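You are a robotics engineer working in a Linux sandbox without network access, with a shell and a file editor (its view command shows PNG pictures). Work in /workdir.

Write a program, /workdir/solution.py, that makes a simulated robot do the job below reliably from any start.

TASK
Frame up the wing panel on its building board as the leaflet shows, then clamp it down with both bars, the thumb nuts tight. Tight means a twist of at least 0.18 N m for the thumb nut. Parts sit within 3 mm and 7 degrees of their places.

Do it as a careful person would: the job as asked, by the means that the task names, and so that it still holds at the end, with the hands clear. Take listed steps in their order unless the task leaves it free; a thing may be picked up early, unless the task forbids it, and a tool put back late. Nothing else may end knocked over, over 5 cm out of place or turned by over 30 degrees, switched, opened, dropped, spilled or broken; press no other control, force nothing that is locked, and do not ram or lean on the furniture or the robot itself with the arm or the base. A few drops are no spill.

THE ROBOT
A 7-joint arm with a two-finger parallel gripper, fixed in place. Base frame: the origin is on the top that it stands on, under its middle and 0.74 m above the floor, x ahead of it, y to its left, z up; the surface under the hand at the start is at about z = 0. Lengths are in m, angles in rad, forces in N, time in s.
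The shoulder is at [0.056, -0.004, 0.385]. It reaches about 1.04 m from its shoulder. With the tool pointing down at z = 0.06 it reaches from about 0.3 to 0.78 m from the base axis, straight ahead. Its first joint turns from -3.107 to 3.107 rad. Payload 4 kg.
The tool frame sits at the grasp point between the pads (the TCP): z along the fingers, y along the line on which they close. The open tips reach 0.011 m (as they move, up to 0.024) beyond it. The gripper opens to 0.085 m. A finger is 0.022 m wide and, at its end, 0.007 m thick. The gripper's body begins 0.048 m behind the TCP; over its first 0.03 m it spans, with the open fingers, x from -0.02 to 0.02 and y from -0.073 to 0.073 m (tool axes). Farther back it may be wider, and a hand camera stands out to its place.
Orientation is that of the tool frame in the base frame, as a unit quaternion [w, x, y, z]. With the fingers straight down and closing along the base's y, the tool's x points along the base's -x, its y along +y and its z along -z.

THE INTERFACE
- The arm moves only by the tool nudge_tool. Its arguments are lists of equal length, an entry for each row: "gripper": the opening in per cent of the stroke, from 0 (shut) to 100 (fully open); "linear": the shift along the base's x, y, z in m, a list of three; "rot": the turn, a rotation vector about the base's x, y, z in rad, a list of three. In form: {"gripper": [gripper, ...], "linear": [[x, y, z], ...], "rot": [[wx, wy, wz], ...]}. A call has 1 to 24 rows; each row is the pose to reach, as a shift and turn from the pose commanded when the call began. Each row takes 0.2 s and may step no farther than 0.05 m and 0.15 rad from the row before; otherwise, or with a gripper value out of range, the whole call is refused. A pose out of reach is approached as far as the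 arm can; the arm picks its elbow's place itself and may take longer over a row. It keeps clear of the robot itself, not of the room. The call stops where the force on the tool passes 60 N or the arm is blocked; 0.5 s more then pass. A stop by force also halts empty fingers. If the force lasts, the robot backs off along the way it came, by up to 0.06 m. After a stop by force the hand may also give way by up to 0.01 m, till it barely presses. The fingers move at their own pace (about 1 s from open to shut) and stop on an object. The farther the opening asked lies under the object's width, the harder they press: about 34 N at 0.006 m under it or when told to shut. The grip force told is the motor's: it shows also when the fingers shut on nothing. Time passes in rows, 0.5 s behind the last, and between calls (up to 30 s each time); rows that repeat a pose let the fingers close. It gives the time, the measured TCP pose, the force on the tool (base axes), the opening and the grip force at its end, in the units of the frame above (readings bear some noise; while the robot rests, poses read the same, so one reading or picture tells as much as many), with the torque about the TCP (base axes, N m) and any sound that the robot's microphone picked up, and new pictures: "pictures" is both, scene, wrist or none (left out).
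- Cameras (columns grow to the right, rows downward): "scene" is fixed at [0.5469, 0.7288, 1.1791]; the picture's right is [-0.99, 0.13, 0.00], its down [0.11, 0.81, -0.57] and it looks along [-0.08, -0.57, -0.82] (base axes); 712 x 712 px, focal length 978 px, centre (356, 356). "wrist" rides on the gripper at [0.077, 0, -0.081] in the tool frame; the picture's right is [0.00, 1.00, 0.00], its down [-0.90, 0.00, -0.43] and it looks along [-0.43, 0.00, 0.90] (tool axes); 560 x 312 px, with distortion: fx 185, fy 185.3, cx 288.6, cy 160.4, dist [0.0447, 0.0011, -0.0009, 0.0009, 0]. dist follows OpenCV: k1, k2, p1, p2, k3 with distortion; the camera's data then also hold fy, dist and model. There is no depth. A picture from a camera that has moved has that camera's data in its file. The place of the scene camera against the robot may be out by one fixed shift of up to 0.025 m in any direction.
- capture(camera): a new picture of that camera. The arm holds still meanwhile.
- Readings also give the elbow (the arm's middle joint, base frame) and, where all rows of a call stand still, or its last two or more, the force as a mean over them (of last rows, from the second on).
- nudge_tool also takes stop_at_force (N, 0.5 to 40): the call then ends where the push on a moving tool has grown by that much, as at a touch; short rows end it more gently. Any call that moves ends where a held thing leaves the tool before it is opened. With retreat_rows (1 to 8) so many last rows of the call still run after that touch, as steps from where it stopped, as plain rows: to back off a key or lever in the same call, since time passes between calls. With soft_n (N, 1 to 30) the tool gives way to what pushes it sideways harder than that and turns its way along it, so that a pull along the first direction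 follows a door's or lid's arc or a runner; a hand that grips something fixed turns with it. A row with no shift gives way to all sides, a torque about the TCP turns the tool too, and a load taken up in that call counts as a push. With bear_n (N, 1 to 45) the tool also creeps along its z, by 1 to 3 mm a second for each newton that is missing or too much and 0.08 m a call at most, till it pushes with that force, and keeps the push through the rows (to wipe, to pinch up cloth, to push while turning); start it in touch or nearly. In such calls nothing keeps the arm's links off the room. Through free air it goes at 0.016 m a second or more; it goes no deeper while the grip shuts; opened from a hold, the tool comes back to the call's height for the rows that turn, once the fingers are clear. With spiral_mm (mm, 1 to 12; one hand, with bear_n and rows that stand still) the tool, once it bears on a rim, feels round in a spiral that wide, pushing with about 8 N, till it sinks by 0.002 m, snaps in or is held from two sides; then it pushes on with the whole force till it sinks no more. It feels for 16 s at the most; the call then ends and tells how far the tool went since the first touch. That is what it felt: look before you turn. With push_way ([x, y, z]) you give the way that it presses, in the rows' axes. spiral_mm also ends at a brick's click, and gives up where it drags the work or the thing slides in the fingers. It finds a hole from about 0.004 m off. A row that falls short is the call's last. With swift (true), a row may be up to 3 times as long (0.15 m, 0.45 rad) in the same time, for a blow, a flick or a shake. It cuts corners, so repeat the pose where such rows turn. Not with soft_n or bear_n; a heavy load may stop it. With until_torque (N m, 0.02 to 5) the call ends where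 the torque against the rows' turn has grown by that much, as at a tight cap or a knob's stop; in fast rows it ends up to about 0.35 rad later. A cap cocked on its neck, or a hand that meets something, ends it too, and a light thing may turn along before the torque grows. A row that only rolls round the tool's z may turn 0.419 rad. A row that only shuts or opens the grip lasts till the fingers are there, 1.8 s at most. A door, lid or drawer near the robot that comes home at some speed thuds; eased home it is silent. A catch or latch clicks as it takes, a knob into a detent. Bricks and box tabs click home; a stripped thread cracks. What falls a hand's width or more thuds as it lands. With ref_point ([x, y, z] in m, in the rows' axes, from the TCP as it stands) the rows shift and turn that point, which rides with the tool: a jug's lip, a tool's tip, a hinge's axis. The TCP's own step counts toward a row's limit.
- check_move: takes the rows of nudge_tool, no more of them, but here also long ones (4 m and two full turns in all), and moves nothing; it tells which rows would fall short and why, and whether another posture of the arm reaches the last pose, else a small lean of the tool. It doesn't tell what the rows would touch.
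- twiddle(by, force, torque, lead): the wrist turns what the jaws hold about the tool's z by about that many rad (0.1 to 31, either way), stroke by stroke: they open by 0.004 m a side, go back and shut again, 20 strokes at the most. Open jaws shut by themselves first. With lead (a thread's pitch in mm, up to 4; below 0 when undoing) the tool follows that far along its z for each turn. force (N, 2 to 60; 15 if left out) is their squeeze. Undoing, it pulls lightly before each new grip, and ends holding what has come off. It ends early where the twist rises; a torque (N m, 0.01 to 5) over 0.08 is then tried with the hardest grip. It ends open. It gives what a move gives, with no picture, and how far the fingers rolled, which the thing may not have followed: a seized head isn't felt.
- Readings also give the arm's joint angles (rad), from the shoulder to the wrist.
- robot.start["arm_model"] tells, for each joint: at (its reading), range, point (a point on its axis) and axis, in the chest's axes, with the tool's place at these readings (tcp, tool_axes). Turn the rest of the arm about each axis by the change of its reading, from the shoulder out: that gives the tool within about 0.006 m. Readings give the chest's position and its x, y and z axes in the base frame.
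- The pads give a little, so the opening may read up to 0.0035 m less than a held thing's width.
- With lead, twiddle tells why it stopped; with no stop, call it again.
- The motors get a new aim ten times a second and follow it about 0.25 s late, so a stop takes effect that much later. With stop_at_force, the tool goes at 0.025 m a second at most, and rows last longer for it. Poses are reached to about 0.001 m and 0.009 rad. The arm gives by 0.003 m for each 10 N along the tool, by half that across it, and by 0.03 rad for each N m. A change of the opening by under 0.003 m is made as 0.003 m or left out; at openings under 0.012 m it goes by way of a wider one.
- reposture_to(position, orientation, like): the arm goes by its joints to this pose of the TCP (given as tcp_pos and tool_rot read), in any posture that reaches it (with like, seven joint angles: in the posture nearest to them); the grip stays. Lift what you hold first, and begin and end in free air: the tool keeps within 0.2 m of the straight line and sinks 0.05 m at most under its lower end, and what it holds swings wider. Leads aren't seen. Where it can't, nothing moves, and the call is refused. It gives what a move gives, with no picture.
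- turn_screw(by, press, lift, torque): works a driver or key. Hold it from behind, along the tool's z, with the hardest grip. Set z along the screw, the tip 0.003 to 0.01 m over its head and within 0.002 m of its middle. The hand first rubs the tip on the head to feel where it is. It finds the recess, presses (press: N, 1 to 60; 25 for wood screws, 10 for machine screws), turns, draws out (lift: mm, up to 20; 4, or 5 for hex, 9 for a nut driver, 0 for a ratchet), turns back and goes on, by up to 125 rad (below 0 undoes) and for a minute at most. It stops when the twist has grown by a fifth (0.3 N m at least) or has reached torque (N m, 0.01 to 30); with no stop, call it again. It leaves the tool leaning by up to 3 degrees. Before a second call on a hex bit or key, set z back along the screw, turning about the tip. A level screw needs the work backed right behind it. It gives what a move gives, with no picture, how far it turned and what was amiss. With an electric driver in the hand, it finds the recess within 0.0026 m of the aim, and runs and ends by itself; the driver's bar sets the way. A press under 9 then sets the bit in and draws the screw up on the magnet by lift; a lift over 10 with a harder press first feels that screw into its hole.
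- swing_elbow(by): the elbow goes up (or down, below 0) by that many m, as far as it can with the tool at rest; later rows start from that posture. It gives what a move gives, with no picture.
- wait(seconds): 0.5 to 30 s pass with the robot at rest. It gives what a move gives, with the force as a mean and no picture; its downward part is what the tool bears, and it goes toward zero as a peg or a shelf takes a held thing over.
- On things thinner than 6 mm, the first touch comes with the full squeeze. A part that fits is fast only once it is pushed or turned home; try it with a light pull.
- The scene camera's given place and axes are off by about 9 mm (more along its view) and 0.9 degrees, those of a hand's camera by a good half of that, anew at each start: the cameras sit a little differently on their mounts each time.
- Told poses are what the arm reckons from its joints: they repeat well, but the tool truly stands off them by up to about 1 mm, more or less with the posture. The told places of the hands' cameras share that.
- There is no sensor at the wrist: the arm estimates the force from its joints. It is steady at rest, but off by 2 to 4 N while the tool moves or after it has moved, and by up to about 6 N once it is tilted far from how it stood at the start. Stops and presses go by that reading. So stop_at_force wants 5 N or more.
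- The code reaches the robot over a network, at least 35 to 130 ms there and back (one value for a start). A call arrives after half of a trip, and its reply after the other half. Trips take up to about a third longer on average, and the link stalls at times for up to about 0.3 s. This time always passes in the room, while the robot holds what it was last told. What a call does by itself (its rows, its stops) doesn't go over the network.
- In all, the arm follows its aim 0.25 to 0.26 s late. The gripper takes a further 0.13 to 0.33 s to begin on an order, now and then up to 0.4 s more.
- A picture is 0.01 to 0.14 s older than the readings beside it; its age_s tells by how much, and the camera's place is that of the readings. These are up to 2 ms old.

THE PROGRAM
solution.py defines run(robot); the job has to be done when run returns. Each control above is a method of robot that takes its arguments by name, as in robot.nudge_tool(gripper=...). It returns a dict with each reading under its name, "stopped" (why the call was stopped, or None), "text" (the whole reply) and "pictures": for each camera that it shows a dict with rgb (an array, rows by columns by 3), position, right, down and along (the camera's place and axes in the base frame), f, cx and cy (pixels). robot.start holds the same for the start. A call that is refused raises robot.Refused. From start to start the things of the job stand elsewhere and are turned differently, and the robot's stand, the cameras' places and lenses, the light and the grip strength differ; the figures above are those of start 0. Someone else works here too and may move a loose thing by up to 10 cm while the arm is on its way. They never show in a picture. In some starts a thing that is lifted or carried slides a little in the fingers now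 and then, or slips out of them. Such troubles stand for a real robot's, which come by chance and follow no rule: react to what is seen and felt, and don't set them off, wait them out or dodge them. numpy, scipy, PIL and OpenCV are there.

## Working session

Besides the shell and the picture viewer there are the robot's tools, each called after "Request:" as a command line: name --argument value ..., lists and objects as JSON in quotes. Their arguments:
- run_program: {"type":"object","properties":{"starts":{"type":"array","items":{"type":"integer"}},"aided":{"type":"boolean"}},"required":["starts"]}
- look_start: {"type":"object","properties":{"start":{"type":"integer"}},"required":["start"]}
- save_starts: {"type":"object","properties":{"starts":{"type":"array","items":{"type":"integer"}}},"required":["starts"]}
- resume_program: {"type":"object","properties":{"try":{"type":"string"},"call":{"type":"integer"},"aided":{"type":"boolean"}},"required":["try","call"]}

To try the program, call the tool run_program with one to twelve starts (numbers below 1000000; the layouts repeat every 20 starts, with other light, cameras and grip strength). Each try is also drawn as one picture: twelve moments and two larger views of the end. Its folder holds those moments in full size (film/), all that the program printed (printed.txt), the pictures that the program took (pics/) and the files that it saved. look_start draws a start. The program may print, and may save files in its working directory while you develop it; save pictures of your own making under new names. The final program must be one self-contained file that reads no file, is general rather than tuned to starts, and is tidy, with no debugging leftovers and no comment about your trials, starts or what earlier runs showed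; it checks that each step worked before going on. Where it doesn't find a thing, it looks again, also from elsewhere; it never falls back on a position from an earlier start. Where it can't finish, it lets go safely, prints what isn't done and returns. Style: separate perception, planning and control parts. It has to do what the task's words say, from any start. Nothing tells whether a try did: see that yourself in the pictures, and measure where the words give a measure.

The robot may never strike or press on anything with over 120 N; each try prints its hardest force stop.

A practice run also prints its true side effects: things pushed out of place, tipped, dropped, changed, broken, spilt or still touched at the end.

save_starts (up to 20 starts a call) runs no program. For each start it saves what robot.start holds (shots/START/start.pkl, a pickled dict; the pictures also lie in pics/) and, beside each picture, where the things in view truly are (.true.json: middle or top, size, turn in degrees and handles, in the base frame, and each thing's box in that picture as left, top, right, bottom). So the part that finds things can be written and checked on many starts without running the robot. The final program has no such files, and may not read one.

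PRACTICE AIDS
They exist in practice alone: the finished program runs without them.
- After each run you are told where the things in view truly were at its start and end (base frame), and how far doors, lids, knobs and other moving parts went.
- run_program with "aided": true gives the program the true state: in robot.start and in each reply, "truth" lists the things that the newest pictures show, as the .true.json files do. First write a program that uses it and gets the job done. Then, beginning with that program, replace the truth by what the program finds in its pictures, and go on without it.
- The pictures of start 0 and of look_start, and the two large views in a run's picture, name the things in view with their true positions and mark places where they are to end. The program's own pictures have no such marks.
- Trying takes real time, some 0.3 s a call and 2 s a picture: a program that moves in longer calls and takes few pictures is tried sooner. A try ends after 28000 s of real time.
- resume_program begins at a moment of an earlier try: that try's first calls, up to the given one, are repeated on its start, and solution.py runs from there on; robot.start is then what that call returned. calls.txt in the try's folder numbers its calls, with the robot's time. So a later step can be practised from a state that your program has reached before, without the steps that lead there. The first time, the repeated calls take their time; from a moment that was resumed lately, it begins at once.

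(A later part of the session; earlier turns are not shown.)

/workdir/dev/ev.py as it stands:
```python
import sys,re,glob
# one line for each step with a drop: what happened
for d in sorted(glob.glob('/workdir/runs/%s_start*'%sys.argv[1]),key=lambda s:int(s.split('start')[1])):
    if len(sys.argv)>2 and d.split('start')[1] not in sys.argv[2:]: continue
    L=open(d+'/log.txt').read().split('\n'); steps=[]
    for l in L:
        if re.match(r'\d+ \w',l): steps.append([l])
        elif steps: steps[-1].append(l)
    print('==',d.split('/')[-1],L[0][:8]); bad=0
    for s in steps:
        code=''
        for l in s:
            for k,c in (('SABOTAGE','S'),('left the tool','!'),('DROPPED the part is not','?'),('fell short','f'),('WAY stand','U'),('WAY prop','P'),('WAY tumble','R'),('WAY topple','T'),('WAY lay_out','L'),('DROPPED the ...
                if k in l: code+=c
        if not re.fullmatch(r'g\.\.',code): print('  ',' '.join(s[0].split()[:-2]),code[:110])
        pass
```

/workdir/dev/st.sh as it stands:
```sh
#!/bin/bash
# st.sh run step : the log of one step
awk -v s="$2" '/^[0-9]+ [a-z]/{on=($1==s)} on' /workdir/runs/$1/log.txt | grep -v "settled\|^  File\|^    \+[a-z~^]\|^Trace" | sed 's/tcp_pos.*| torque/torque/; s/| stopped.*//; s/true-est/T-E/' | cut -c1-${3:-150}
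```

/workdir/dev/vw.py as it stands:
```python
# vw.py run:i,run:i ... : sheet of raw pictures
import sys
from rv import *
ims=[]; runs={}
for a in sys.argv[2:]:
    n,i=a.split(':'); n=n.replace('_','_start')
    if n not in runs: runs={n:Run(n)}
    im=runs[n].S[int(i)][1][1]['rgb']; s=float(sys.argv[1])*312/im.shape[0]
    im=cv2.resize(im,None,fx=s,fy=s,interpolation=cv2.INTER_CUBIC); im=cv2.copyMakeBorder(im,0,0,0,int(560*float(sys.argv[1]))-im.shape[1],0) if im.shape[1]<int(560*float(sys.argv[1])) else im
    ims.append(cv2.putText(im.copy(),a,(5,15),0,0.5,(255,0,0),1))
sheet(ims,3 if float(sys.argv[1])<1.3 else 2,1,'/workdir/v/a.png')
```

Request:
run_program --starts '[100,101,102,103,104,105,106,107,108,109,113,117]'

```text
start 100: the program ran to its end; ended at 771 s after 545 calls; force stops 0; side effects: none; picture: runs/032_start100/film.png
truly, at the start (base frame, m): leading edge strip middle [0.496, -0.086, 0.017], turned -135.0 degrees; main spar middle [0.501, -0.114, 0.02], turned -135.0 degrees; rear spar middle [0.517, -0.129, 0.018], turned -135.0 degrees; top stringer middle [0.544, -0.134, 0.016], turned -135.0 degrees; trailing edge strip middle [0.565, -0.155, 0.016], turned -135.0 degrees; root rib middle [0.627, 0.214, 0.018], turned -135.0 degrees; root rib middle [0.589, 0.176, 0.018], turned -135.0 degrees; wing rib middle [0.646, 0.233, 0.018], turned -135.0 degrees; wing rib middle [0.608, 0.195, 0.018], turned -135.0 degrees; wing rib middle [0.57, 0.157, 0.018], turned -135.0 degrees; wing rib middle [0.225, -0.188, 0.018], turned -135.0 degrees; wing rib middle [0.206, -0.207, 0.018], turned -135.0 degrees; wing rib middle [0.187, -0.226, 0.018], turned -135.0 degrees; wing rib middle [0.168, -0.246, 0.018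], turned -135.0 degrees; wing rib middle [0.149, -0.265, 0.018], turned -135.0 degrees; wing tip block middle [0.311, -0.3, 0.017], turned -135.0 degrees
truly, at the end (base frame, m): leading edge strip middle [0.352, 0.058, 0.023], turned -135.0 degrees; main spar middle [0.387, 0.045, 0.029], turned -135.0 degrees; rear spar middle [0.425, 0.013, 0.026], turned -135.0 degrees; top stringer middle [0.414, 0.044, 0.039], turned -135.0 degrees; trailing edge strip middle [0.435, -0.024, 0.022], turned -135.0 degrees; root rib middle [0.506, 0.134, 0.034], turned -130.0 degrees; root rib middle [0.533, 0.16, 0.034], turned -130.0 degrees; wing rib middle [0.29, -0.081, 0.027], turned -130.0 degrees; wing rib middle [0.452, 0.08, 0.033], turned -130.0 degrees; wing rib middle [0.479, 0.107, 0.033], turned -130.0 degrees; wing rib middle [0.425, 0.053, 0.031], turned -130.0 degrees; wing rib middle [0.398, 0.027, 0.031], turned -130.0 degrees; wing rib middle [0.371, 0.0, 0.03], turned -130.0 degrees; wing rib middle [0.344, -0.027, 0.03], turned -130.0 degrees; wing rib middle [0.315, -0.055, 0.03], turned -135.0 degrees; wing tip block middle [0.247, -0.102, 0.027], turned -156.0 degrees
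GAVE UP 15 Trouble('the tip block is stuck where the fingers cannot get at it')

start 101: the program ran to its end; ended at 1247 s after 614 calls; force stops 0; side effects: none; picture: runs/032_start101/film.png
truly, at the start (base frame, m): leading edge strip middle [0.496, -0.086, 0.017], turned -135.0 degrees; main spar middle [0.501, -0.114, 0.02], turned -135.0 degrees; rear spar middle [0.517, -0.129, 0.018], turned -135.0 degrees; top stringer middle [0.544, -0.134, 0.016], turned -135.0 degrees; trailing edge strip middle [0.565, -0.155, 0.016], turned -135.0 degrees; root rib middle [0.627, 0.214, 0.018], turned -135.0 degrees; root rib middle [0.589, 0.176, 0.018], turned -135.0 degrees; wing rib middle [0.646, 0.233, 0.018], turned -135.0 degrees; wing rib middle [0.608, 0.195, 0.018], turned -135.0 degrees; wing rib middle [0.57, 0.157, 0.018], turned -135.0 degrees; wing rib middle [0.225, -0.188, 0.018], turned -135.0 degrees; wing rib middle [0.206, -0.207, 0.018], turned -135.0 degrees; wing rib middle [0.187, -0.226, 0.018], turned -135.0 degrees; wing rib middle [0.168, -0.246, 0.018], turned -135.0 degrees; wing rib middle [0.149, -0.265, 0.018], turned -135.0 degrees; wing tip block middle [0.311, -0.3, 0.017], turned -135.0 degrees
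truly, at the end (base frame, m): leading edge strip middle [0.352, 0.058, 0.023], turned -135.0 degrees; main spar middle [0.364, 0.024, 0.026], turned -135.0 degrees; rear spar middle [0.4, -0.012, 0.024], turned -135.0 degrees; top stringer middle [0.39, 0.02, 0.033], turned -135.0 degrees; trailing edge strip middle [0.435, -0.024, 0.022], turned -135.0 degrees; root rib middle [0.482, 0.111, 0.028], turned -135.0 degrees; root rib middle [0.509, 0.138, 0.028], turned -135.0 degrees; wing rib middle [0.267, -0.103, 0.028], turned -135.0 degrees; wing rib middle [0.428, 0.058, 0.028], turned -135.0 degrees; wing rib middle [0.455, 0.084, 0.028], turned -135.0 degrees; wing rib middle [0.401, 0.031, 0.028], turned -135.0 degrees; wing rib middle [0.374, 0.004, 0.028], turned -135.0 degrees; wing rib middle [0.347, -0.023, 0.028], turned -135.0 degrees; wing rib middle [0.32, -0.05, 0.028], turned -135.0 degrees; wing rib middle [0.294, -0.077, 0.028], turned -135.0 degrees; wing tip block middle [0.252, -0.123, 0.027], turned -135.0 degrees
seated 19 t 1246.8

start 102: the program ran to its end; ended at 1229 s after 555 calls; force stops 0; side effects: none; picture: runs/032_start102/film.png
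truly, at the start (base frame, m): leading edge strip middle [0.567, -0.015, 0.017], turned -135.0 degrees; main spar middle [0.572, -0.043, 0.02], turned -135.0 degrees; rear spar middle [0.583, -0.063, 0.018], turned -135.0 degrees; top stringer middle [0.614, -0.063, 0.016], turned -135.0 degrees; trailing edge strip middle [0.636, -0.084, 0.016], turned -135.0 degrees; root rib middle [0.698, 0.285, 0.018], turned -135.0 degrees; root rib middle [0.66, 0.247, 0.018], turned -135.0 degrees; wing rib middle [0.717, 0.304, 0.018], turned -135.0 degrees; wing rib middle [0.679, 0.266, 0.018], turned -135.0 degrees; wing rib middle [0.641, 0.228, 0.018], turned -135.0 degrees; wing rib middle [0.296, -0.117, 0.018], turned -135.0 degrees; wing rib middle [0.277, -0.137, 0.018], turned -135.0 degrees; wing rib middle [0.258, -0.156, 0.018], turned -135.0 degrees; wing rib middle [0.239, -0.175, 0.018], turned -135.0 degrees; wing rib middle [0.219, -0.194, 0.018], turned -135.0 degrees; wing tip block middle [0.388, -0.224, 0.017], turned -139.0 degrees
truly, at the end (base frame, m): leading edge strip middle [0.423, 0.129, 0.023], turned -135.0 degrees; main spar middle [0.435, 0.094, 0.026], turned -135.0 degrees; rear spar middle [0.47, 0.059, 0.024], turned -135.0 degrees; top stringer middle [0.461, 0.091, 0.033], turned -135.0 degrees; trailing edge strip middle [0.505, 0.046, 0.022], turned -135.0 degrees; root rib middle [0.552, 0.182, 0.028], turned -135.0 degrees; root rib middle [0.579, 0.209, 0.028], turned -135.0 degrees; wing rib middle [0.338, -0.033, 0.028], turned -135.0 degrees; wing rib middle [0.499, 0.128, 0.028], turned -135.0 degrees; wing rib middle [0.525, 0.155, 0.028], turned -135.0 degrees; wing rib middle [0.472, 0.101, 0.028], turned -135.0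 degrees; wing rib middle [0.445, 0.074, 0.028], turned -135.0 degrees; wing rib middle [0.418, 0.047, 0.028], turned -135.0 degrees; wing rib middle [0.391, 0.02, 0.028], turned -135.0 degrees; wing rib middle [0.364, -0.006, 0.028], turned -135.0 degrees; wing tip block middle [0.322, -0.053, 0.027], turned -135.0 degrees
seated 19 t 1229.1

start 103: the program ran to its end; ended at 1179 s after 550 calls; force stops 0; side effects: none; picture: runs/032_start103/film.png
truly, at the start (base frame, m): leading edge strip middle [0.412, 0.19, 0.017], turned -90.0 degrees; main spar middle [0.435, 0.174, 0.02], turned -90.0 degrees; rear spar middle [0.457, 0.174, 0.018], turned -90.0 degrees; top stringer middle [0.479, 0.19, 0.016], turned -90.0 degrees; trailing edge strip middle [0.509, 0.19, 0.016], turned -90.0 degrees; root rib middle [0.292, 0.495, 0.018], turned -90.0 degrees; root rib middle [0.292, 0.441, 0.018], turned -90.0 degrees; wing rib middle [0.292, 0.522, 0.018], turned -90.0 degrees; wing rib middle [0.292, 0.468, 0.018], turned -90.0 degrees; wing rib middle [0.292, 0.414, 0.018], turned -90.0 degrees; wing rib middle [0.292, -0.074, 0.018], turned -90.0 degrees; wing rib middle [0.292, -0.101, 0.018], turned -90.0 degrees; wing rib middle [0.292, -0.128, 0.018], turned -90.0 degrees; wing rib middle [0.292, -0.155, 0.018], turned -90.0 degrees; wing rib middle [0.292, -0.182, 0.018], turned -90.0 degrees; wing tip block middle [0.431, -0.102, 0.017], turned -90.0 degrees
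truly, at the end (base frame, m): leading edge strip middle [0.208, 0.19, 0.023], turned -90.0 degrees; main spar middle [0.241, 0.174, 0.026], turned -90.0 degrees; rear spar middle [0.291, 0.174, 0.024], turned -90.0 degrees; top stringer middle [0.262, 0.189, 0.033], turned -90.0 degrees; trailing edge strip middle [0.325, 0.19, 0.022], turned -90.0 degrees; root rib middle [0.262, 0.319, 0.028], turned -90.0 degrees; root rib middle [0.262, 0.357, 0.028], turned -90.0 degrees; wing rib middle [0.262, 0.015, 0.028], turned -90.0 degrees; wing rib middle [0.262, 0.243, 0.028], turned -90.0 degrees; wing rib middle [0.262, 0.281, 0.028], turned -90.0 degrees; wing rib middle [0.262, 0.205, 0.028], turned -90.0 degrees; wing rib middle [0.262, 0.167, 0.028], turned -90.0 degrees; wing rib middle [0.262, 0.129, 0.028], turned -90.0 degrees; wing rib middle [0.262, 0.091, 0.028], turned -90.0 degrees; wing rib middle [0.262, 0.053, 0.028], turned -90.0 degrees; wing tip block middle [0.265, -0.009, 0.027], turned -90.0 degrees
seated 20 t 1179.1

start 104: the program ran to its end; ended at 2506 s after 985 calls; force stops 0; side effects: none; picture: runs/032_start104/film.png
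truly, at the start (base frame, m): leading edge strip middle [0.492, -0.091, 0.017], turned -135.0 degrees; main spar middle [0.501, -0.114, 0.02], turned -135.0 degrees; rear spar middle [0.517, -0.129, 0.018], turned -135.0 degrees; top stringer middle [0.544, -0.134, 0.016], turned -135.0 degrees; trailing edge strip middle [0.565, -0.155, 0.016], turned -135.0 degrees; root rib middle [0.627, 0.214, 0.018], turned -135.0 degrees; root rib middle [0.589, 0.176, 0.018], turned -135.0 degrees; wing rib middle [0.646, 0.233, 0.018], turned -135.0 degrees; wing rib middle [0.608, 0.195, 0.018], turned -135.0 degrees; wing rib middle [0.57, 0.157, 0.018], turned -135.0 degrees; wing rib middle [0.225, -0.188, 0.018], turned -135.0 degrees; wing rib middle [0.206, -0.207, 0.018], turned -135.0 degrees; wing rib middle [0.187, -0.226, 0.018], turned -135.0 degrees; wing rib middle [0.168, -0.246, 0.018], turned -135.0 degrees; wing rib middle [0.149, -0.265, 0.018], turned -135.0 degrees; wing tip block middle [0.312, -0.3, 0.017], turned -133.0 degrees
truly, at the end (base frame, m): leading edge strip middle [0.352, 0.058, 0.023], turned -135.0 degrees; main spar middle [0.364, 0.024, 0.026], turned -135.0 degrees; rear spar middle [0.4, -0.012, 0.024], turned -135.0 degrees; top stringer middle [0.39, 0.019, 0.033], turned -135.0 degrees; trailing edge strip middle [0.434, -0.024, 0.022], turned -135.0 degrees; root rib middle [0.482, 0.111, 0.028], turned -135.0 degrees; root rib middle [0.509, 0.138, 0.028], turned -135.0 degrees; wing rib middle [0.267, -0.104, 0.028], turned -135.0 degrees; wing rib middle [0.428, 0.057, 0.028], turned -135.0 degrees; wing rib middle [0.455, 0.084, 0.028], turned -135.0 degrees; wing rib middle [0.402, 0.03, 0.028], turned -135.0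 degrees; wing rib middle [0.375, 0.003, 0.028], turned -135.0 degrees; wing rib middle [0.348, -0.024, 0.028], turned -135.0 degrees; wing rib middle [0.321, -0.05, 0.028], turned -135.0 degrees; wing rib middle [0.294, -0.077, 0.028], turned -135.0 degrees; wing tip block middle [0.252, -0.123, 0.027], turned -136.0 degrees
GAVE UP 19 Trouble('the thumb nut would not go home')

start 105: the program ran to its end; ended at 1324 s after 659 calls; force stops 0; side effects: none; picture: runs/032_start105/film.png
truly, at the start (base frame, m): leading edge strip middle [0.532, -0.051, 0.017], turned -135.0 degrees; main spar middle [0.537, -0.078, 0.02], turned -135.0 degrees; rear spar middle [0.552, -0.094, 0.018], turned -135.0 degrees; top stringer middle [0.579, -0.098, 0.016], turned -135.0 degrees; trailing edge strip middle [0.6, -0.119, 0.016], turned -135.0 degrees; root rib middle [0.663, 0.25, 0.018], turned -135.0 degrees; root rib middle [0.625, 0.211, 0.018], turned -135.0 degrees; wing rib middle [0.682, 0.269, 0.018], turned -135.0 degrees; wing rib middle [0.644, 0.23, 0.018], turned -135.0 degrees; wing rib middle [0.605, 0.192, 0.018], turned -135.0 degrees; wing rib middle [0.26, -0.153, 0.018], turned -135.0 degrees; wing rib middle [0.241, -0.172, 0.018], turned -135.0 degrees; wing rib middle [0.222, -0.191, 0.018], turned -135.0 degrees; wing rib middle [0.203, -0.21, 0.018], turned -135.0 degrees; wing rib middle [0.184, -0.229, 0.018], turned -135.0 degrees; wing tip block middle [0.334, -0.277, 0.017], turned -135.0 degrees
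truly, at the end (base frame, m): leading edge strip middle [0.388, 0.094, 0.023], turned -135.0 degrees; main spar middle [0.4, 0.059, 0.026], turned -135.0 degrees; rear spar middle [0.435, 0.023, 0.024], turned -135.0 degrees; top stringer middle [0.426, 0.055, 0.033], turned -135.0 degrees; trailing edge strip middle [0.47, 0.011, 0.022], turned -135.0 degrees; root rib middle [0.518, 0.146, 0.028], turned -135.0 degrees; root rib middle [0.545, 0.173, 0.028], turned -135.0 degrees; wing rib middle [0.303, -0.069, 0.028], turned -135.0 degrees; wing rib middle [0.464, 0.093, 0.028], turned -135.0 degrees; wing rib middle [0.491, 0.119, 0.028], turned -135.0 degrees; wing rib middle [0.437, 0.066, 0.028], turned -135.0 degrees; wing rib middle [0.41, 0.039, 0.028], turned -135.0 degrees; wing rib middle [0.383, 0.012, 0.028], turned -135.0 degrees; wing rib middle [0.356, -0.015, 0.028], turned -135.0 degrees; wing rib middle [0.329, -0.042, 0.028], turned -135.0 degrees; wing tip block middle [0.288, -0.088, 0.027], turned -135.0 degrees
seated 19 t 1324.1

start 106: the program ran to its end; ended at 1275 s after 568 calls; force stops 0; side effects: none; picture: runs/032_start106/film.png
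truly, at the start (base frame, m): leading edge strip middle [0.567, -0.016, 0.017], turned -135.0 degrees; main spar middle [0.572, -0.043, 0.02], turned -135.0 degrees; rear spar middle [0.588, -0.059, 0.018], turned -135.0 degrees; top stringer middle [0.614, -0.063, 0.016], turned -135.0 degrees; trailing edge strip middle [0.636, -0.084, 0.016], turned -135.0 degrees; root rib middle [0.698, 0.285, 0.018], turned -135.0 degrees; root rib middle [0.66, 0.247, 0.018], turned -135.0 degrees; wing rib middle [0.717, 0.304, 0.018], turned -135.0 degrees; wing rib middle [0.679, 0.266, 0.018], turned -135.0 degrees; wing rib middle [0.641, 0.228, 0.018], turned -135.0 degrees; wing rib middle [0.296, -0.118, 0.018], turned -135.0 degrees; wing rib middle [0.277, -0.137, 0.018], turned -135.0 degrees; wing rib middle [0.258, -0.156, 0.018], turned -135.0 degrees; wing rib middle [0.238, -0.175, 0.018], turned -135.0 degrees; wing rib middle [0.219, -0.194, 0.018], turned -135.0 degrees; wing tip block middle [0.381, -0.229, 0.017], turned -135.0 degrees
truly, at the end (base frame, m): leading edge strip middle [0.423, 0.129, 0.023], turned -135.0 degrees; main spar middle [0.435, 0.094, 0.026], turned -135.0 degrees; rear spar middle [0.47, 0.059, 0.024], turned -135.0 degrees; top stringer middle [0.461, 0.09, 0.033], turned -135.0 degrees; trailing edge strip middle [0.505, 0.047, 0.022], turned -135.0 degrees; root rib middle [0.553, 0.181, 0.028], turned -135.0 degrees; root rib middle [0.58, 0.208, 0.028], turned -135.0 degrees; wing rib middle [0.337, -0.033, 0.028], turned -135.0 degrees; wing rib middle [0.499, 0.128, 0.028], turned -135.0 degrees; wing rib middle [0.526, 0.155, 0.028], turned -135.0 degrees; wing rib middle [0.472, 0.101, 0.028], turned -135.0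 degrees; wing rib middle [0.445, 0.074, 0.028], turned -135.0 degrees; wing rib middle [0.418, 0.047, 0.028], turned -135.0 degrees; wing rib middle [0.391, 0.02, 0.028], turned -135.0 degrees; wing rib middle [0.364, -0.006, 0.028], turned -135.0 degrees; wing tip block middle [0.323, -0.053, 0.027], turned -135.0 degrees
seated 19 t 1274.6

start 107: the program ran to its end; ended at 1590 s after 889 calls; force stops 0; side effects: none; picture: runs/032_start107/film.png
truly, at the start (base frame, m): leading edge strip middle [0.412, 0.19, 0.017], turned -90.0 degrees; main spar middle [0.435, 0.174, 0.02], turned -90.0 degrees; rear spar middle [0.457, 0.174, 0.018], turned -90.0 degrees; top stringer middle [0.479, 0.19, 0.016], turned -90.0 degrees; trailing edge strip middle [0.509, 0.19, 0.016], turned -90.0 degrees; root rib middle [0.292, 0.495, 0.018], turned -90.0 degrees; root rib middle [0.292, 0.441, 0.018], turned -90.0 degrees; wing rib middle [0.292, 0.522, 0.018], turned -90.0 degrees; wing rib middle [0.292, 0.468, 0.018], turned -90.0 degrees; wing rib middle [0.292, 0.414, 0.018], turned -90.0 degrees; wing rib middle [0.292, -0.074, 0.018], turned -90.0 degrees; wing rib middle [0.292, -0.101, 0.018], turned -90.0 degrees; wing rib middle [0.292, -0.128, 0.018], turned -90.0 degrees; wing rib middle [0.292, -0.155, 0.018], turned -90.0 degrees; wing rib middle [0.292, -0.182, 0.018], turned -90.0 degrees; wing tip block middle [0.431, -0.083, 0.017], turned -87.0 degrees
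truly, at the end (base frame, m): leading edge strip middle [0.208, 0.19, 0.023], turned -90.0 degrees; main spar middle [0.241, 0.174, 0.026], turned -90.0 degrees; rear spar middle [0.291, 0.174, 0.024], turned -90.0 degrees; top stringer middle [0.262, 0.19, 0.033], turned -90.0 degrees; trailing edge strip middle [0.325, 0.19, 0.022], turned -90.0 degrees; root rib middle [0.262, 0.319, 0.028], turned -90.0 degrees; root rib middle [0.262, 0.357, 0.028], turned -90.0 degrees; wing rib middle [0.263, 0.015, 0.028], turned -90.0 degrees; wing rib middle [0.262, 0.243, 0.028], turned -90.0 degrees; wing rib middle [0.262, 0.281, 0.028], turned -90.0 degrees; wing rib middle [0.262, 0.205, 0.028], turned -90.0 degrees; wing rib middle [0.262, 0.167, 0.028], turned -90.0 degrees; wing rib middle [0.262, 0.129, 0.028], turned -90.0 degrees; wing rib middle [0.262, 0.091, 0.028], turned -90.0 degrees; wing rib middle [0.263, 0.053, 0.028], turned -90.0 degrees; wing tip block middle [0.266, -0.01, 0.027], turned -89.0 degrees
seated 19 t 1589.6

start 108: the program ran to its end; ended at 1191 s after 569 calls; force stops 0; side effects: none; picture: runs/032_start108/film.png
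truly, at the start (base frame, m): leading edge strip middle [0.412, 0.19, 0.017], turned -90.0 degrees; main spar middle [0.435, 0.174, 0.02], turned -90.0 degrees; rear spar middle [0.457, 0.174, 0.018], turned -90.0 degrees; top stringer middle [0.479, 0.19, 0.016], turned -90.0 degrees; trailing edge strip middle [0.509, 0.19, 0.016], turned -90.0 degrees; root rib middle [0.292, 0.495, 0.018], turned -90.0 degrees; root rib middle [0.292, 0.441, 0.018], turned -90.0 degrees; wing rib middle [0.292, 0.522, 0.018], turned -90.0 degrees; wing rib middle [0.292, 0.468, 0.018], turned -90.0 degrees; wing rib middle [0.292, 0.414, 0.018], turned -90.0 degrees; wing rib middle [0.292, -0.074, 0.018], turned -90.0 degrees; wing rib middle [0.292, -0.101, 0.018], turned -90.0 degrees; wing rib middle [0.292, -0.128, 0.018], turned -90.0 degrees; wing rib middle [0.292, -0.155, 0.018], turned -90.0 degrees; wing rib middle [0.292, -0.182, 0.018], turned -90.0 degrees; wing tip block middle [0.432, -0.093, 0.017], turned -90.0 degrees
truly, at the end (base frame, m): leading edge strip middle [0.208, 0.19, 0.023], turned -90.0 degrees; main spar middle [0.241, 0.174, 0.026], turned -90.0 degrees; rear spar middle [0.291, 0.174, 0.024], turned -90.0 degrees; top stringer middle [0.262, 0.19, 0.033], turned -90.0 degrees; trailing edge strip middle [0.325, 0.19, 0.022], turned -90.0 degrees; root rib middle [0.262, 0.319, 0.028], turned -90.0 degrees; root rib middle [0.262, 0.357, 0.028], turned -90.0 degrees; wing rib middle [0.262, 0.015, 0.028], turned -90.0 degrees; wing rib middle [0.262, 0.243, 0.028], turned -90.0 degrees; wing rib middle [0.262, 0.281, 0.028], turned -91.0 degrees; wing rib middle [0.262, 0.205, 0.028], turned -90.0 degrees; wing rib middle [0.262,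 0.167, 0.028], turned -90.0 degrees; wing rib middle [0.262, 0.129, 0.028], turned -90.0 degrees; wing rib middle [0.262, 0.091, 0.028], turned -90.0 degrees; wing rib middle [0.262, 0.053, 0.028], turned -90.0 degrees; wing tip block middle [0.265, -0.009, 0.027], turned -90.0 degrees
seated 18 t 1191.3

start 109: the program ran to its end; ended at 1612 s after 831 calls; force stops 0; side effects: none; picture: runs/032_start109/film.png
truly, at the start (base frame, m): leading edge strip middle [0.34, -0.362, 0.017], turned 180.0 degrees; main spar middle [0.324, -0.385, 0.02], turned 180.0 degrees; rear spar middle [0.324, -0.407, 0.018], turned 180.0 degrees; top stringer middle [0.34, -0.429, 0.016], turned 180.0 degrees; trailing edge strip middle [0.34, -0.459, 0.016], turned 180.0 degrees; root rib middle [0.645, -0.243, 0.018], turned 180.0 degrees; root rib middle [0.591, -0.242, 0.018], turned 180.0 degrees; wing rib middle [0.672, -0.243, 0.018], turned 180.0 degrees; wing rib middle [0.618, -0.243, 0.018], turned 180.0 degrees; wing rib middle [0.564, -0.242, 0.018], turned 180.0 degrees; wing rib middle [0.076, -0.242, 0.018], turned 180.0 degrees; wing rib middle [0.049, -0.242, 0.018], turned 180.0 degrees; wing rib middle [0.022, -0.242, 0.018], turned 180.0 degrees; wing rib middle [-0.005, -0.242, 0.018], turned 180.0 degrees; wing rib middle [-0.032, -0.242, 0.018], turned 180.0 degrees; wing tip block middle [0.056, -0.382, 0.017], turned 177.0 degrees
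truly, at the end (base frame, m): leading edge strip middle [0.34, -0.158, 0.023], turned 180.0 degrees; main spar middle [0.324, -0.191, 0.026], turned 180.0 degrees; rear spar middle [0.324, -0.241, 0.024], turned 180.0 degrees; top stringer middle [0.34, -0.212, 0.033], turned 180.0 degrees; trailing edge strip middle [0.34, -0.275, 0.022], turned 180.0 degrees; root rib middle [0.469, -0.213, 0.028], turned -180.0 degrees; root rib middle [0.507, -0.213, 0.028], turned -180.0 degrees; wing rib middle [0.165, -0.213, 0.028], turned 180.0 degrees; wing rib middle [0.393, -0.213, 0.028], turned -180.0 degrees; wing rib middle [0.431, -0.213, 0.028], turned -180.0 degrees; wing rib middle [0.355, -0.213, 0.028], turned 180.0 degrees; wing rib middle [0.317, -0.213, 0.028], turned -180.0 degrees; wing rib middle [0.279, -0.213, 0.028], turned -180.0 degrees; wing rib middle [0.241, -0.213, 0.028], turned -180.0 degrees; wing rib middle [0.203, -0.213, 0.028], turned -180.0 degrees; wing tip block middle [0.14, -0.216, 0.027], turned -180.0 degrees
seated 19 t 1612.3

start 113: the program ran to its end; ended at 1164 s after 551 calls; force stops 0; side effects: none; picture: runs/032_start113/film.png
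truly, at the start (base frame, m): leading edge strip middle [0.426, -0.157, 0.017], turned -135.0 degrees; main spar middle [0.431, -0.184, 0.02], turned -135.0 degrees; rear spar middle [0.446, -0.2, 0.018], turned -135.0 degrees; top stringer middle [0.473, -0.204, 0.016], turned -135.0 degrees; trailing edge strip middle [0.494, -0.225, 0.016], turned -135.0 degrees; root rib middle [0.557, 0.143, 0.018], turned -135.0 degrees; root rib middle [0.518, 0.105, 0.018], turned -135.0 degrees; wing rib middle [0.576, 0.163, 0.018], turned -135.0 degrees; wing rib middle [0.538, 0.124, 0.018], turned -135.0 degrees; wing rib middle [0.499, 0.086, 0.018], turned -135.0 degrees; wing rib middle [0.154, -0.259, 0.018], turned -135.0 degrees; wing rib middle [0.135, -0.278, 0.018], turned -135.0 degrees; wing rib middle [0.116, -0.297, 0.018], turned -135.0 degrees; wing rib middle [0.097, -0.316, 0.018], turned -135.0 degrees; wing rib middle [0.078, -0.335, 0.018], turned -135.0 degrees; wing tip block middle [0.24, -0.371, 0.017], turned -135.0 degrees
truly, at the end (base frame, m): leading edge strip middle [0.282, -0.012, 0.023], turned -135.0 degrees; main spar middle [0.293, -0.047, 0.026], turned -135.0 degrees; rear spar middle [0.328, -0.083, 0.024], turned -135.0 degrees; top stringer middle [0.32, -0.051, 0.033], turned -135.0 degrees; trailing edge strip middle [0.364, -0.095, 0.022], turned -135.0 degrees; root rib middle [0.411, 0.04, 0.028], turned -135.0 degrees; root rib middle [0.438, 0.067, 0.028], turned -135.0 degrees; wing rib middle [0.196, -0.175, 0.028], turned -135.0 degrees; wing rib middle [0.357, -0.013, 0.028], turned -136.0 degrees; wing rib middle [0.384, 0.013, 0.028], turned -136.0 degrees; wing rib middle [0.33, -0.04, 0.028], turned -136.0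 degrees; wing rib middle [0.303, -0.067, 0.028], turned -135.0 degrees; wing rib middle [0.276, -0.094, 0.028], turned -136.0 degrees; wing rib middle [0.249, -0.121, 0.028], turned -135.0 degrees; wing rib middle [0.223, -0.148, 0.028], turned -135.0 degrees; wing tip block middle [0.181, -0.194, 0.027], turned -135.0 degrees
seated 19 t 1164.2

start 117: the program ran to its end; ended at 1160 s after 554 calls; force stops 0; side effects: none; picture: runs/032_start117/film.png
truly, at the start (base frame, m): leading edge strip middle [0.581, 0.002, 0.017], turned -45.0 degrees; main spar middle [0.609, 0.007, 0.02], turned -45.0 degrees; rear spar middle [0.624, 0.022, 0.018], turned -45.0 degrees; top stringer middle [0.629, 0.049, 0.016], turned -45.0 degrees; trailing edge strip middle [0.65, 0.07, 0.016], turned -45.0 degrees; root rib middle [0.281, 0.133, 0.018], turned -45.0 degrees; root rib middle [0.319, 0.094, 0.018], turned -45.0 degrees; wing rib middle [0.262, 0.152, 0.018], turned -45.0 degrees; wing rib middle [0.3, 0.113, 0.018], turned -45.0 degrees; wing rib middle [0.338, 0.075, 0.018], turned -45.0 degrees; wing rib middle [0.683, -0.27, 0.018], turned -45.0 degrees; wing rib middle [0.702, -0.289, 0.018], turned -45.0 degrees; wing rib middle [0.722, -0.308, 0.018], turned -45.0 degrees; wing rib middle [0.741, -0.327, 0.018], turned -45.0 degrees; wing rib middle [0.76, -0.346, 0.018], turned -45.0 degrees; wing tip block middle [0.795, -0.184, 0.017], turned -45.0 degrees
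truly, at the end (base frame, m): leading edge strip middle [0.437, -0.143, 0.023], turned -45.0 degrees; main spar middle [0.472, -0.131, 0.026], turned -45.0 degrees; rear spar middle [0.507, -0.096, 0.024], turned -45.0 degrees; top stringer middle [0.475, -0.105, 0.033], turned -45.0 degrees; trailing edge strip middle [0.52, -0.061, 0.022], turned -45.0 degrees; root rib middle [0.384, -0.013, 0.028], turned -45.0 degrees; root rib middle [0.358, 0.014, 0.028], turned -45.0 degrees; wing rib middle [0.599, -0.229, 0.028], turned -45.0 degrees; wing rib middle [0.438, -0.067, 0.028], turned -45.0 degrees; wing rib middle [0.411, -0.04, 0.028], turned -45.0 degrees; wing rib middle [0.465, -0.094, 0.028], turned -45.0 degrees; wing rib middle [0.492, -0.121, 0.028], turned -45.0 degrees; wing rib middle [0.519, -0.148, 0.028], turned -45.0 degrees; wing rib middle [0.545, -0.175, 0.028], turned -45.0 degrees; wing rib middle [0.572, -0.202, 0.028], turned -45.0 degrees; wing tip block middle [0.619, -0.244, 0.027], turned -45.0 degrees
seated 20 t 1160.1
```

```bash
cd /workdir/dev; python ev.py 032; for s in 101 102 105 106 107 108 109 113; do echo $s; grep review ../runs/032_start$s/log.txt | awk '{print}' | python -c "
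import sys,re
for l in sys.stdin:
    m=re.match(r'\s+review (.*?) (\d\.\d\d) (\d+) \[(.*)\]',l)
    if m and (float(m[2])<0.5 or max(abs(float(x)) for x in m[4].split()[:3])>2.5 or max(abs(float(x)) for x in m[4].split()[3:])>6): print(l.rstrip())
"; done
```

```text
== 032_start100 found 20
   15 tip block call 384 g..g.wg.wsg.wsg.wsD#
== 032_start101 found 20
   11 wing rib call 297 g..g..
   19 thumb nut call 525 g?sg...
    
== 032_start102 found 20
   15 tip block call 366 g..g..
    
== 032_start103 found 20
   19 thumb nut call 476 g....
    
== 032_start104 found 20
   15 tip block call 376 g..g..g..
   19 thumb nut call 525 g.!sg.mg..sD.D.sg.mRg.mRg.fRg.fRg.fRg.fRg.fRg.fRg.fRg.fRg.fRg.fRg...#
== 032_start105 found 20
   14 top stringer call 337 g.!sg.!sg..Ug..
   19 thumb nut call 551 g?sg.wsg..
    
== 032_start106 found 20
   6 wing rib call 184 g..g...
    
== 032_start107 found 20
   3 root rib call 133 g..g..
   4 root rib call 173 g.!sg..
   15 tip block call 419 g.!g.!.sg.mRg.Rg.!!g.!!sg.wg..g..
   19 thumb nut call 670 g?sg?sg.mg.wg.!sg?g?g?sg..
    
== 032_start108 found 20
   15 tip block call 379 g..g..
    
== 032_start109 found 20
   8 wing rib call 232 g.!sg..
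   18 thumb nut call 467 g.!sg..
   19 thumb nut call 540 g.fRg.fRg.fRsg.fRg.fRg.fRg.fRsg.fRsg..
    
== 032_start113 found 20
    
== 032_start117 found 20
   19 thumb nut call 479 g.....
    
101
   review root rib 0.96 75 [-3.5 -1.7 -3.0 0.0 0.0 1.5]
   review wing rib 0.82 264 [-0.5 -2.9 0.5 -0.0 0.0 0.2]
102
   review root rib 1.00 66 [-3.3 -2.2 -3.1 0.0 0.0 1.0]
   review wing rib 0.87 261 [-0.4 -3.5 -0.1 -0.0 0.0 -0.1]
   review wing rib 0.87 98 [0.6 -1.0 -2.6 -0.0 -0.0 -0.3]
105
   review root rib 0.99 70 [-3.3 -2.5 -2.9 0.8 0.0 0.9]
106
   review root rib 0.83 62 [-3.6 -1.4 -3.4 0.0 0.0 1.0]
   review wing rib 0.83 243 [-0.6 -3.2 0.0 0.0 -0.0 0.2]
   review wing rib 0.84 267 [-0.3 -3.0 0.3 0.0 0.0 0.1]
107
   review root rib 0.71 57 [-3.2 -2.8 -3.8 -0.0 -0.0 1.3]
   review wing rib 0.82 221 [0.1 -2.9 0.2 -0.0 -0.0 -0.1]
   review wing rib 0.90 102 [1.1 -1.0 -3.1 -0.0 -0.0 -0.0]
108
   review root rib 0.99 66 [-3.6 -1.1 -3.5 -1.6 -0.0 3.5]
   review wing rib 0.73 226 [-0.3 4.1 -0.9 -0.0 0.0 -0.2]
   review leading edge 0.71 187 [-1.0 -2.0 -3.9 -0.0 0.0 0.1]
109
   review root rib 0.78 62 [-5.1 -2.9 -4.5 -0.0 0.0 1.7]
   review leading edge 0.83 252 [1.0 3.4 2.7 -0.0 -0.0 0.0]
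113
   review root rib 0.79 61 [-2.5 -1.2 -2.8 -0.0 -0.0 0.9]
   review wing rib 0.84 146 [0.0 -2.2 4.6 -0.0 -0.0 -0.3]
   review wing rib 0.89 101 [1.2 -0.7 -3.3 -0.0 -0.0 0.0]
```

```bash
cd /workdir/dev; ./st.sh 032_start100 15 170 | head -40; ./st.sh 032_start104 18 200 | head -30;  ./st.sh 032_start104 19 200 | head -70
```

```text
15 tip block call 384 t 547.0
   grasp [262.3 170.3 16.6] [-0.0 22.9 24.0 90.1 -2.5 -0.0 48.1 0.0]
   fit pick #107 0.96 87 [0.0 -0.0 0.0 0.0 0.0 -0.2] 
   touch [0.1 -0.7 -0.6] [0.7 -2.3 -0.8]  call 392
   shut 36.0
   held #108 [0.1 10.0 -0.0 0.0 -0.0 1.0] 
   touch [-0.4 0.5 -0.2] [-0.9 -1.4 -1.7]  call 401
   fit locate #111 0.92 155 [183.1 -5.5 31.3 0.2 19.7 0.5] stance 0 
   misfit 13.5 x [3.7 -8.4 4.3 0.2 19.7 0.5] | seat 
   grasp [183.1 -5.5 31.3] [-0.0 22.9 24.0 90.9 -2.4 19.7 48.1 0.0]
   fit pick #112 0.91 43 [0.7 -0.4 0.0 -0.0 0.0 -1.2] 
   touch [-0.4 0.3 0.3] [-0.7 -0.3 -1.4]  call 415
   shut 0.0
   DROPPED the fingers did not shut on the part call 419
   fit locate #115 0.74 94 [173.8 -5.0 30.6 -0.9 28.4 4.3] stance 0 
   misfit 13.7 x [-5.6 -7.9 3.6 -0.9 28.4 4.3] | seat 
   grasp [173.8 -5.0 30.6] [-0.0 11.8 24.4 95.7 -7.2 27.9 48.1 12.0]
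   fit pick #116 0.77 44 [0.5 0.2 0.1 -0.0 0.0 -0.1] 
   touch [-0.7 -0.2 0.2] [0.2 -1.4 -0.8]  call 430
   shut 0.0
   DROPPED the fingers did not shut on the part call 434
   fit locate #119 0.65 111 [162.3 -6.5 32.2 0.2 22.3 -0.3] stance 0 
   fit locate #125 0.63 64 [161.5 -6.0 33.4 0.1 19.2 0.0] stance 0 
   fit locate #127 0.55 32 [138.6 17.0 38.4 -163.3 -3.6 70.8] stance 3 
   fit locate #133 0.68 70 [161.9 -6.0 32.5 -0.1 19.2 -0.0] stance 0 
   SEARCH [161.9 -6.0 32.5 -0.1 19.2 -0.0]
   misfit 27.3 x [-17.5 -8.9 5.5 -0.1 19.2 -0.0] | seat 
   grasp [161.9 -6.0 32.5] [-0.0 16.9 24.0 90.6 -2.7 28.2 48.1 75.0]
   fit pick #134 0.81 46 [0.4 -0.6 -0.0 0.1 -0.0 -0.1] 
   touch [-0.4 -0.2 -0.3] [-0.5 -1.2 -0.4]  call 475
   shut 0.0
   DROPPED the fingers did not shut on the part call 479
   fit locate #137 0.49 70 [151.4 -4.8 37.8 -0.6 40.0 3.7] stance 0 
   fit locate #143 0.45 21 [98.6 15.5 33.2 102.5 -103.7 37.2] stance 2 
   fit locate #149 0.72 71 [147.9 -8.1 33.4 -1.9 14.8 5.3] stance 0 
   SEARCH [147.9 -8.1 33.4 -1.9 14.8 5.3]
   misfit 45.3 x [-31.5 -11.0 6.4 -1.9 14.8 5.3] | seat 
   grasp [147.9 -8.1 33.4] [-0.0 46.0 23.6 95.4 -1.7 5.7 48.1 93.0]
   fit pick #150 0.80 43 [0.3 -0.3 0.1 -0.1 0.0 -0.4] 
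   touch [0.5 -0.7 -0.6] [1.5 -1.1 -0.4]  call 519
18 thumb nut call 479 t 651.5
   grasp [285.4 279.2 6.6] [0.0 -0.8 22.1 -1.9 0.1 2.5 36.5 0.0]
   fit pick #132 0.82 31 [-0.3 -0.1 -0.0 -0.0 0.0 -0.0] 
   touch [-0.7 -0.1 -0.7] [-2.3 1.3 1.1]  call 484
   shut 25.5
   held #133 [0.3 0.1 -0.0 -0.0 -0.0 0.0] 
   touch [0.2 0.3 0.3] [-0.1 1.2 0.0]  call 495
   ! twiddle None torque: [-0.22, 0.16, -0.24] | width: 0.0359 | fingers rolled: 14.992 | strokes: 6
   ! twiddle None torque: [-0.24, -0.25, -0.39] | width: 0.0364 | fingers rolled: 14.992 | strokes: 6
   ! twiddle the twist at the wrist rose to the torque asked for torque: [-0.38, 0.1, -0.2] | width: 0.0364 | fingers rolled: 8.186 | strokes: 5 
   ! twiddle the twist at the wrist rose to the torque asked for torque: [-0.14, -0.13, -0.16] | width: 0.0393 | fingers rolled: 0.768 | strokes: 2 
   fit locate #136 1.00 45 [-130.0 84.5 51.7 -0.0 0.0 0.4] stance 0 
   misfit 0.5 x [0.0 -0.5 0.2 -0.0 0.0 0.4] | seat 
19 thumb nut call 525 t 916.4
   grasp [325.9 182.3 11.8] [-0.0 -0.0 21.7 73.3 -0.0 0.0 36.5 0.0]
   fit pick #137 0.61 23 [-0.6 -2.0 0.0 0.0 -0.0 -0.1] 
   touch [0.3 -0.0 0.0] [0.6 2.1 0.4]  call 529
   shut 25.5
   ! nudge_tool stopped in row 5: the held thing left the tool; the commanded pose is now the measured one 
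   DROPPED the part slipped out of the fingers call 531
   shut 0.0
   fit locate #140 0.00 0 [313.8 176.2 79.5 0.0 -0.0 -1.9] stance 0 
   fit locate #146 0.72 58 [299.4 197.1 11.0 8.6 24.5 13.7] stance 0 
   SEARCH [299.4 197.1 11.0 8.6 24.5 13.7]
   misfit 234.0 x [201.4 112.1 -40.5 8.6 24.5 13.7] | seat 
   grasp [299.4 197.1 11.0] [-0.0 0.0 21.7 -1.0 5.5 25.3 36.5 0.0]
   fit pick #147 0.55 21 [1.2 -0.3 -0.1 -0.0 0.0 -0.1] 
   touch [1.0 -0.5 1.9] [-2.1 -1.1 6.3]  call 555
   DROPPED the fingers met something on the way call 555
   fit locate #150 0.82 93 [299.3 197.4 10.0 6.3 23.8 16.4] stance 0 
   misfit 234.3 x [201.3 112.4 -41.5 6.3 23.8 16.4] | seat 
   grasp [299.3 197.4 10.0] [-0.0 0.0 21.7 1.6 2.7 24.4 36.5 0.0]
   fit pick #151 0.63 24 [-0.1 -0.1 -0.0 -0.0 -0.0 -0.1] 
   touch [0.4 -0.3 1.6] [-1.1 1.1 4.5]  call 567
   shut 26.0
   held #152 [5.6 -2.0 -0.0 -0.0 -0.0 -0.0] 
   touch [-0.9 0.5 1.7] [-1.2 2.2 5.6]  call 574
   ! twiddle it turns too hard, or the strokes slip, at about 0.16 N m torque: [-0.07, 0.09, -0.11] | width: 0.0125 | fingers rolled: 7.156 | strokes: 5 
   DROPPED the fingers have lost the nut call 581
   fit locate #155 0.25 14 [96.2 88.9 57.9 -0.4 180.0 -0.0] stance 2 
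   fit locate #161 0.91 69 [50.4 125.8 4.2 -14.7 -9.8 67.1] stance 0 
   SEARCH [50.4 125.8 4.2 -14.7 -9.8 67.1]
   misfit 78.5 x [-47.6 40.8 -47.3 -14.7 -9.8 67.1] | seat 
   CLEARING [440.0 180.0] 4
   CLEARING [440.0 180.0] 4
   DRAG balks 0 (array([55.3, 137.6, 32.9]), array([38.8, -16.0])) (array([55.3, 137.6, 32.9]), array([-6.9, -16.6]))
   touch [-0.0 0.3 5.5] [-1.2 -0.2 0.9] stop call 602
   shut 0.0
   WAY drag
   fit locate #164 0.89 71 [86.9 111.1 4.0 -13.9 -9.5 66.4] stance 0 
   misfit 55.3 x [-11.1 26.1 -47.5 -13.9 -9.5 66.4] | seat 
   CLEARING [440.0 180.0] 4
   CLEARING [440.0 180.0] 4
   DRAG balks 1 (array([91.9, 122.8, 32.8]), array([-27.6, 11.8])) (array([73.6, 116.8, 28.7]), array([4.7, 11.0]))
   touch [0.5 -0.3 8.7] [0.0 0.5 3.8] stop call 612
   shut 0.0
   WAY drag
   fit locate #167 0.85 79 [71.2 116.8 6.6 97.0 -151.6 0.0] stance 2 
   fit locate #173 0.86 59 [70.9 116.7 6.6 73.1 -164.5 0.0] stance 2 
   SEARCH [70.9 116.7 6.6 73.1 -164.5 0.0]
   misfit 77.1 x [-27.1 31.7 -44.9 73.1 -164.5 0.0] | seat 
   CLEARING [440.0 180.0] 4
   CLEARING [440.0 180.0] 4
   grasp [70.9 116.7 6.6] [0.0 -0.0 -16.2 107.9 -0.0 0.0 36.5 24.0]
   fit pick #174 0.86 24 [1.0 -2.5 -0.0 0.0 -0.0 0.1] 
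   touch [-0.4 0.8 11.6] [-0.5 1.7 1.6] stop call 639
   DROPPED the fingers met something on the way call 639
   WAY tumble
   fit locate #177 0.93 92 [71.2 116.5 6.6 70.4 -165.7 0.0] stance 2 
   misfit 77.1 x [-26.8 31.5 -44.9 70.4 -165.7 0.0] | seat 
   CLEARING [440.0 180.0] 4
   CLEARING [440.0 180.0] 4
   grasp [71.2 116.5 6.6] [0.0 -0.0 -16.2 106.0 -0.0 0.0 36.5 24.0]
   fit pick #178 0.86 24 [0.7 -1.8 -0.0 0.0 -0.0 0.1] 
   touch [-0.1 -0.2 11.8] [-0.8 1.5 3.0] stop call 650
   DROPPED the fingers met something on the way call 650
   WAY tumble
   fit locate #181 0.90 90 [71.1 116.4 6.7 68.1 -166.6 0.0] stance 2 
   misfit 77.1 x [-26.9 31.4 -44.8 68.1 -166.6 0.0] | seat 
   CLEARING [440.0 180.0] 4
   CLEARING [440.0 180.0] 4
   grasp [71.1 116.4 6.7] [0.0 -0.0 -16.2 104.4 -0.0 0.0 36.5 0.0]
   fit pick #182 0.75 21 [0.1 -0.2 0.0 0.0 0.0 0.0] 
```

```bash
cd /workdir/dev; for s in 100 101 102 103 104 105 106 107 108 109 113 117; do echo "-- $s"; ./st.sh 032_start$s 15 130 | grep "held\|misfit\|grasp" | head -9; done
```

```text
-- 100
   grasp [262.3 170.3 16.6] [-0.0 22.9 24.0 90.1 -2.5 -0.0 48.1 0.0]
   held #108 [0.1 10.0 -0.0 0.0 -0.0 1.0] 
   misfit 13.5 x [3.7 -8.4 4.3 0.2 19.7 0.5] | seat 
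   grasp [183.1 -5.5 31.3] [-0.0 22.9 24.0 90.9 -2.4 19.7 48.1 0.0]
   misfit 13.7 x [-5.6 -7.9 3.6 -0.9 28.4 4.3] | seat 
   grasp [173.8 -5.0 30.6] [-0.0 11.8 24.4 95.7 -7.2 27.9 48.1 12.0]
   misfit 27.3 x [-17.5 -8.9 5.5 -0.1 19.2 -0.0] | seat 
   grasp [161.9 -6.0 32.5] [-0.0 16.9 24.0 90.6 -2.7 28.2 48.1 75.0]
   misfit 45.3 x [-31.5 -11.0 6.4 -1.9 14.8 5.3] | seat 
-- 101
   grasp [262.3 170.3 16.8] [-0.0 22.9 24.0 90.1 -2.5 -0.0 48.1 0.0]
   held #113 [0.2 -0.3 0.0 -0.0 0.0 -0.8] 
   misfit 0.8 x [0.2 0.5 0.2 -0.0 -0.0 -0.0] | seat 
-- 102
   grasp [254.4 170.8 16.8] [-0.0 22.0 23.6 85.9 -0.0 -0.0 48.1 0.0]
   held #108 [0.2 0.5 0.0 0.0 0.0 0.2] 
   misfit 8.4 x [0.9 -1.6 4.9 0.2 19.4 -1.8] | seat 
   grasp [180.3 1.3 31.9] [-0.0 22.9 24.0 88.7 -2.0 19.5 48.1 0.0]
   held #113 [0.0 0.3 0.0 -0.0 0.0 0.2] 
   misfit 1.5 x [0.2 1.1 -0.3 0.0 0.0 0.2] | seat 
-- 103
   grasp [271.4 169.1 16.8] [-0.0 23.8 24.4 90.2 -5.0 -0.0 48.1 0.0]
   held #108 [0.1 0.6 -0.0 0.0 -0.0 -1.3] 
   misfit 0.9 x [-0.6 0.1 -0.0 0.0 0.0 -0.2] | seat 
-- 104
   grasp [261.5 170.6 16.7] [-0.0 22.9 24.0 92.0 -2.5 -0.1 48.1 0.0]
   held #108 [0.1 -0.9 0.0 -0.0 0.0 -0.7] 
   misfit 7.7 x [1.9 1.6 5.3 0.1 17.7 0.5] | seat 
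   grasp [181.3 4.5 32.3] [-0.0 22.9 24.0 90.9 -2.5 17.7 48.1 0.0]
   held #113 [0.1 -0.4 0.0 -0.0 0.0 -0.8] 
   misfit 7.9 x [1.0 1.3 4.9 0.0 18.5 -0.2] | seat 
   grasp [180.4 4.2 31.9] [-0.0 22.9 24.0 90.2 -2.5 18.5 48.1 0.0]
   held #118 [0.4 0.4 0.0 -0.0 0.0 -0.8] 
   misfit 0.8 x [-0.2 0.2 -0.5 0.0 -0.0 -0.1] | seat 
-- 105
   grasp [279.4 170.9 16.7] [-0.0 22.0 23.6 90.4 -0.0 -0.0 48.1 0.0]
   held #142 [0.3 -0.7 0.0 -0.0 0.0 0.1] 
   misfit 1.2 x [-0.6 0.7 -0.2 -0.0 -0.0 0.1] | seat 
-- 106
   grasp [262.3 170.3 16.7] [-0.0 22.0 23.6 90.1 -0.0 0.0 48.1 0.0]
   held #113 [0.3 -0.2 0.0 -0.0 0.0 -0.2] 
   misfit 1.0 x [-0.1 0.8 -0.2 -0.0 -0.0 -0.2] | seat 
-- 107
   grasp [252.4 169.4 16.8] [-0.0 23.8 24.4 92.8 -5.0 -0.2 48.1 0.0]
   ! nudge_tool stopped in row 2: the held thing left the tool; the commanded pose is now the measured one 
   misfit 239.6 x [65.3 167.1 -10.2 -0.0 -0.0 2.0] | seat 
   grasp [244.7 170.0 16.8] [-0.0 23.8 24.4 92.0 -5.0 -0.2 48.1 0.0]
   ! nudge_tool stopped in row 2: the held thing left the tool; the commanded pose is now the measured one 
   misfit 235.7 x [52.2 168.7 -8.0 -0.3 -71.2 0.2] | seat 
   grasp [231.6 171.6 19.0] [16.8 23.0 0.0 90.0 -0.3 18.8 21.0 10.0]
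   misfit 235.9 x [52.1 168.9 -8.0 -0.3 -71.1 0.1] | seat 
   grasp [231.5 171.8 19.0] [16.8 -25.0 0.0 89.9 -0.3 18.9 21.0 10.0]
-- 108
   grasp [262.5 170.3 16.5] [-0.0 23.8 24.4 90.1 -5.0 -0.0 48.1 0.0]
   held #108 [-0.1 1.1 -0.0 0.0 0.0 1.0] 
   misfit 7.6 x [2.4 -1.4 5.0 0.1 16.6 -0.7] | seat 
   grasp [181.8 1.5 32.0] [-0.0 23.8 24.4 90.0 -4.8 16.6 48.1 0.0]
   held #113 [-0.1 0.8 0.0 0.0 0.0 1.0] 
   misfit 0.3 x [0.0 0.2 -0.1 -0.0 0.0 0.2] | seat 
-- 109
   grasp [263.3 170.3 16.6] [-0.0 22.9 24.0 87.2 -2.5 0.1 48.1 0.0]
   held #118 [0.6 -0.1 0.0 -0.0 0.0 0.5] 
   misfit 1.0 x [0.3 0.5 -0.5 -0.0 -0.0 0.4] | seat 
-- 113
   grasp [262.4 170.3 16.8] [-0.0 22.9 24.0 90.1 -2.5 -0.0 48.1 0.0]
   held #108 [0.2 -0.3 0.0 -0.0 0.0 -0.2] 
   misfit 0.8 x [0.0 0.6 -0.3 0.0 0.0 0.2] | seat 
-- 117
   grasp [262.1 170.4 16.4] [-0.0 20.0 25.8 90.1 17.5 0.0 48.1 0.0]
   held #108 [0.1 0.4 0.0 -0.0 0.0 -0.5] 
   misfit 0.9 x [0.2 0.3 0.1 -0.0 -0.0 -0.6] | seat 
```

```bash
cd /workdir/dev; python vw.py 1.0 032_100:108 032_100:109 032_100:110 032_100:111 032_102:104 032_104:106
```

```text
(no output)
```

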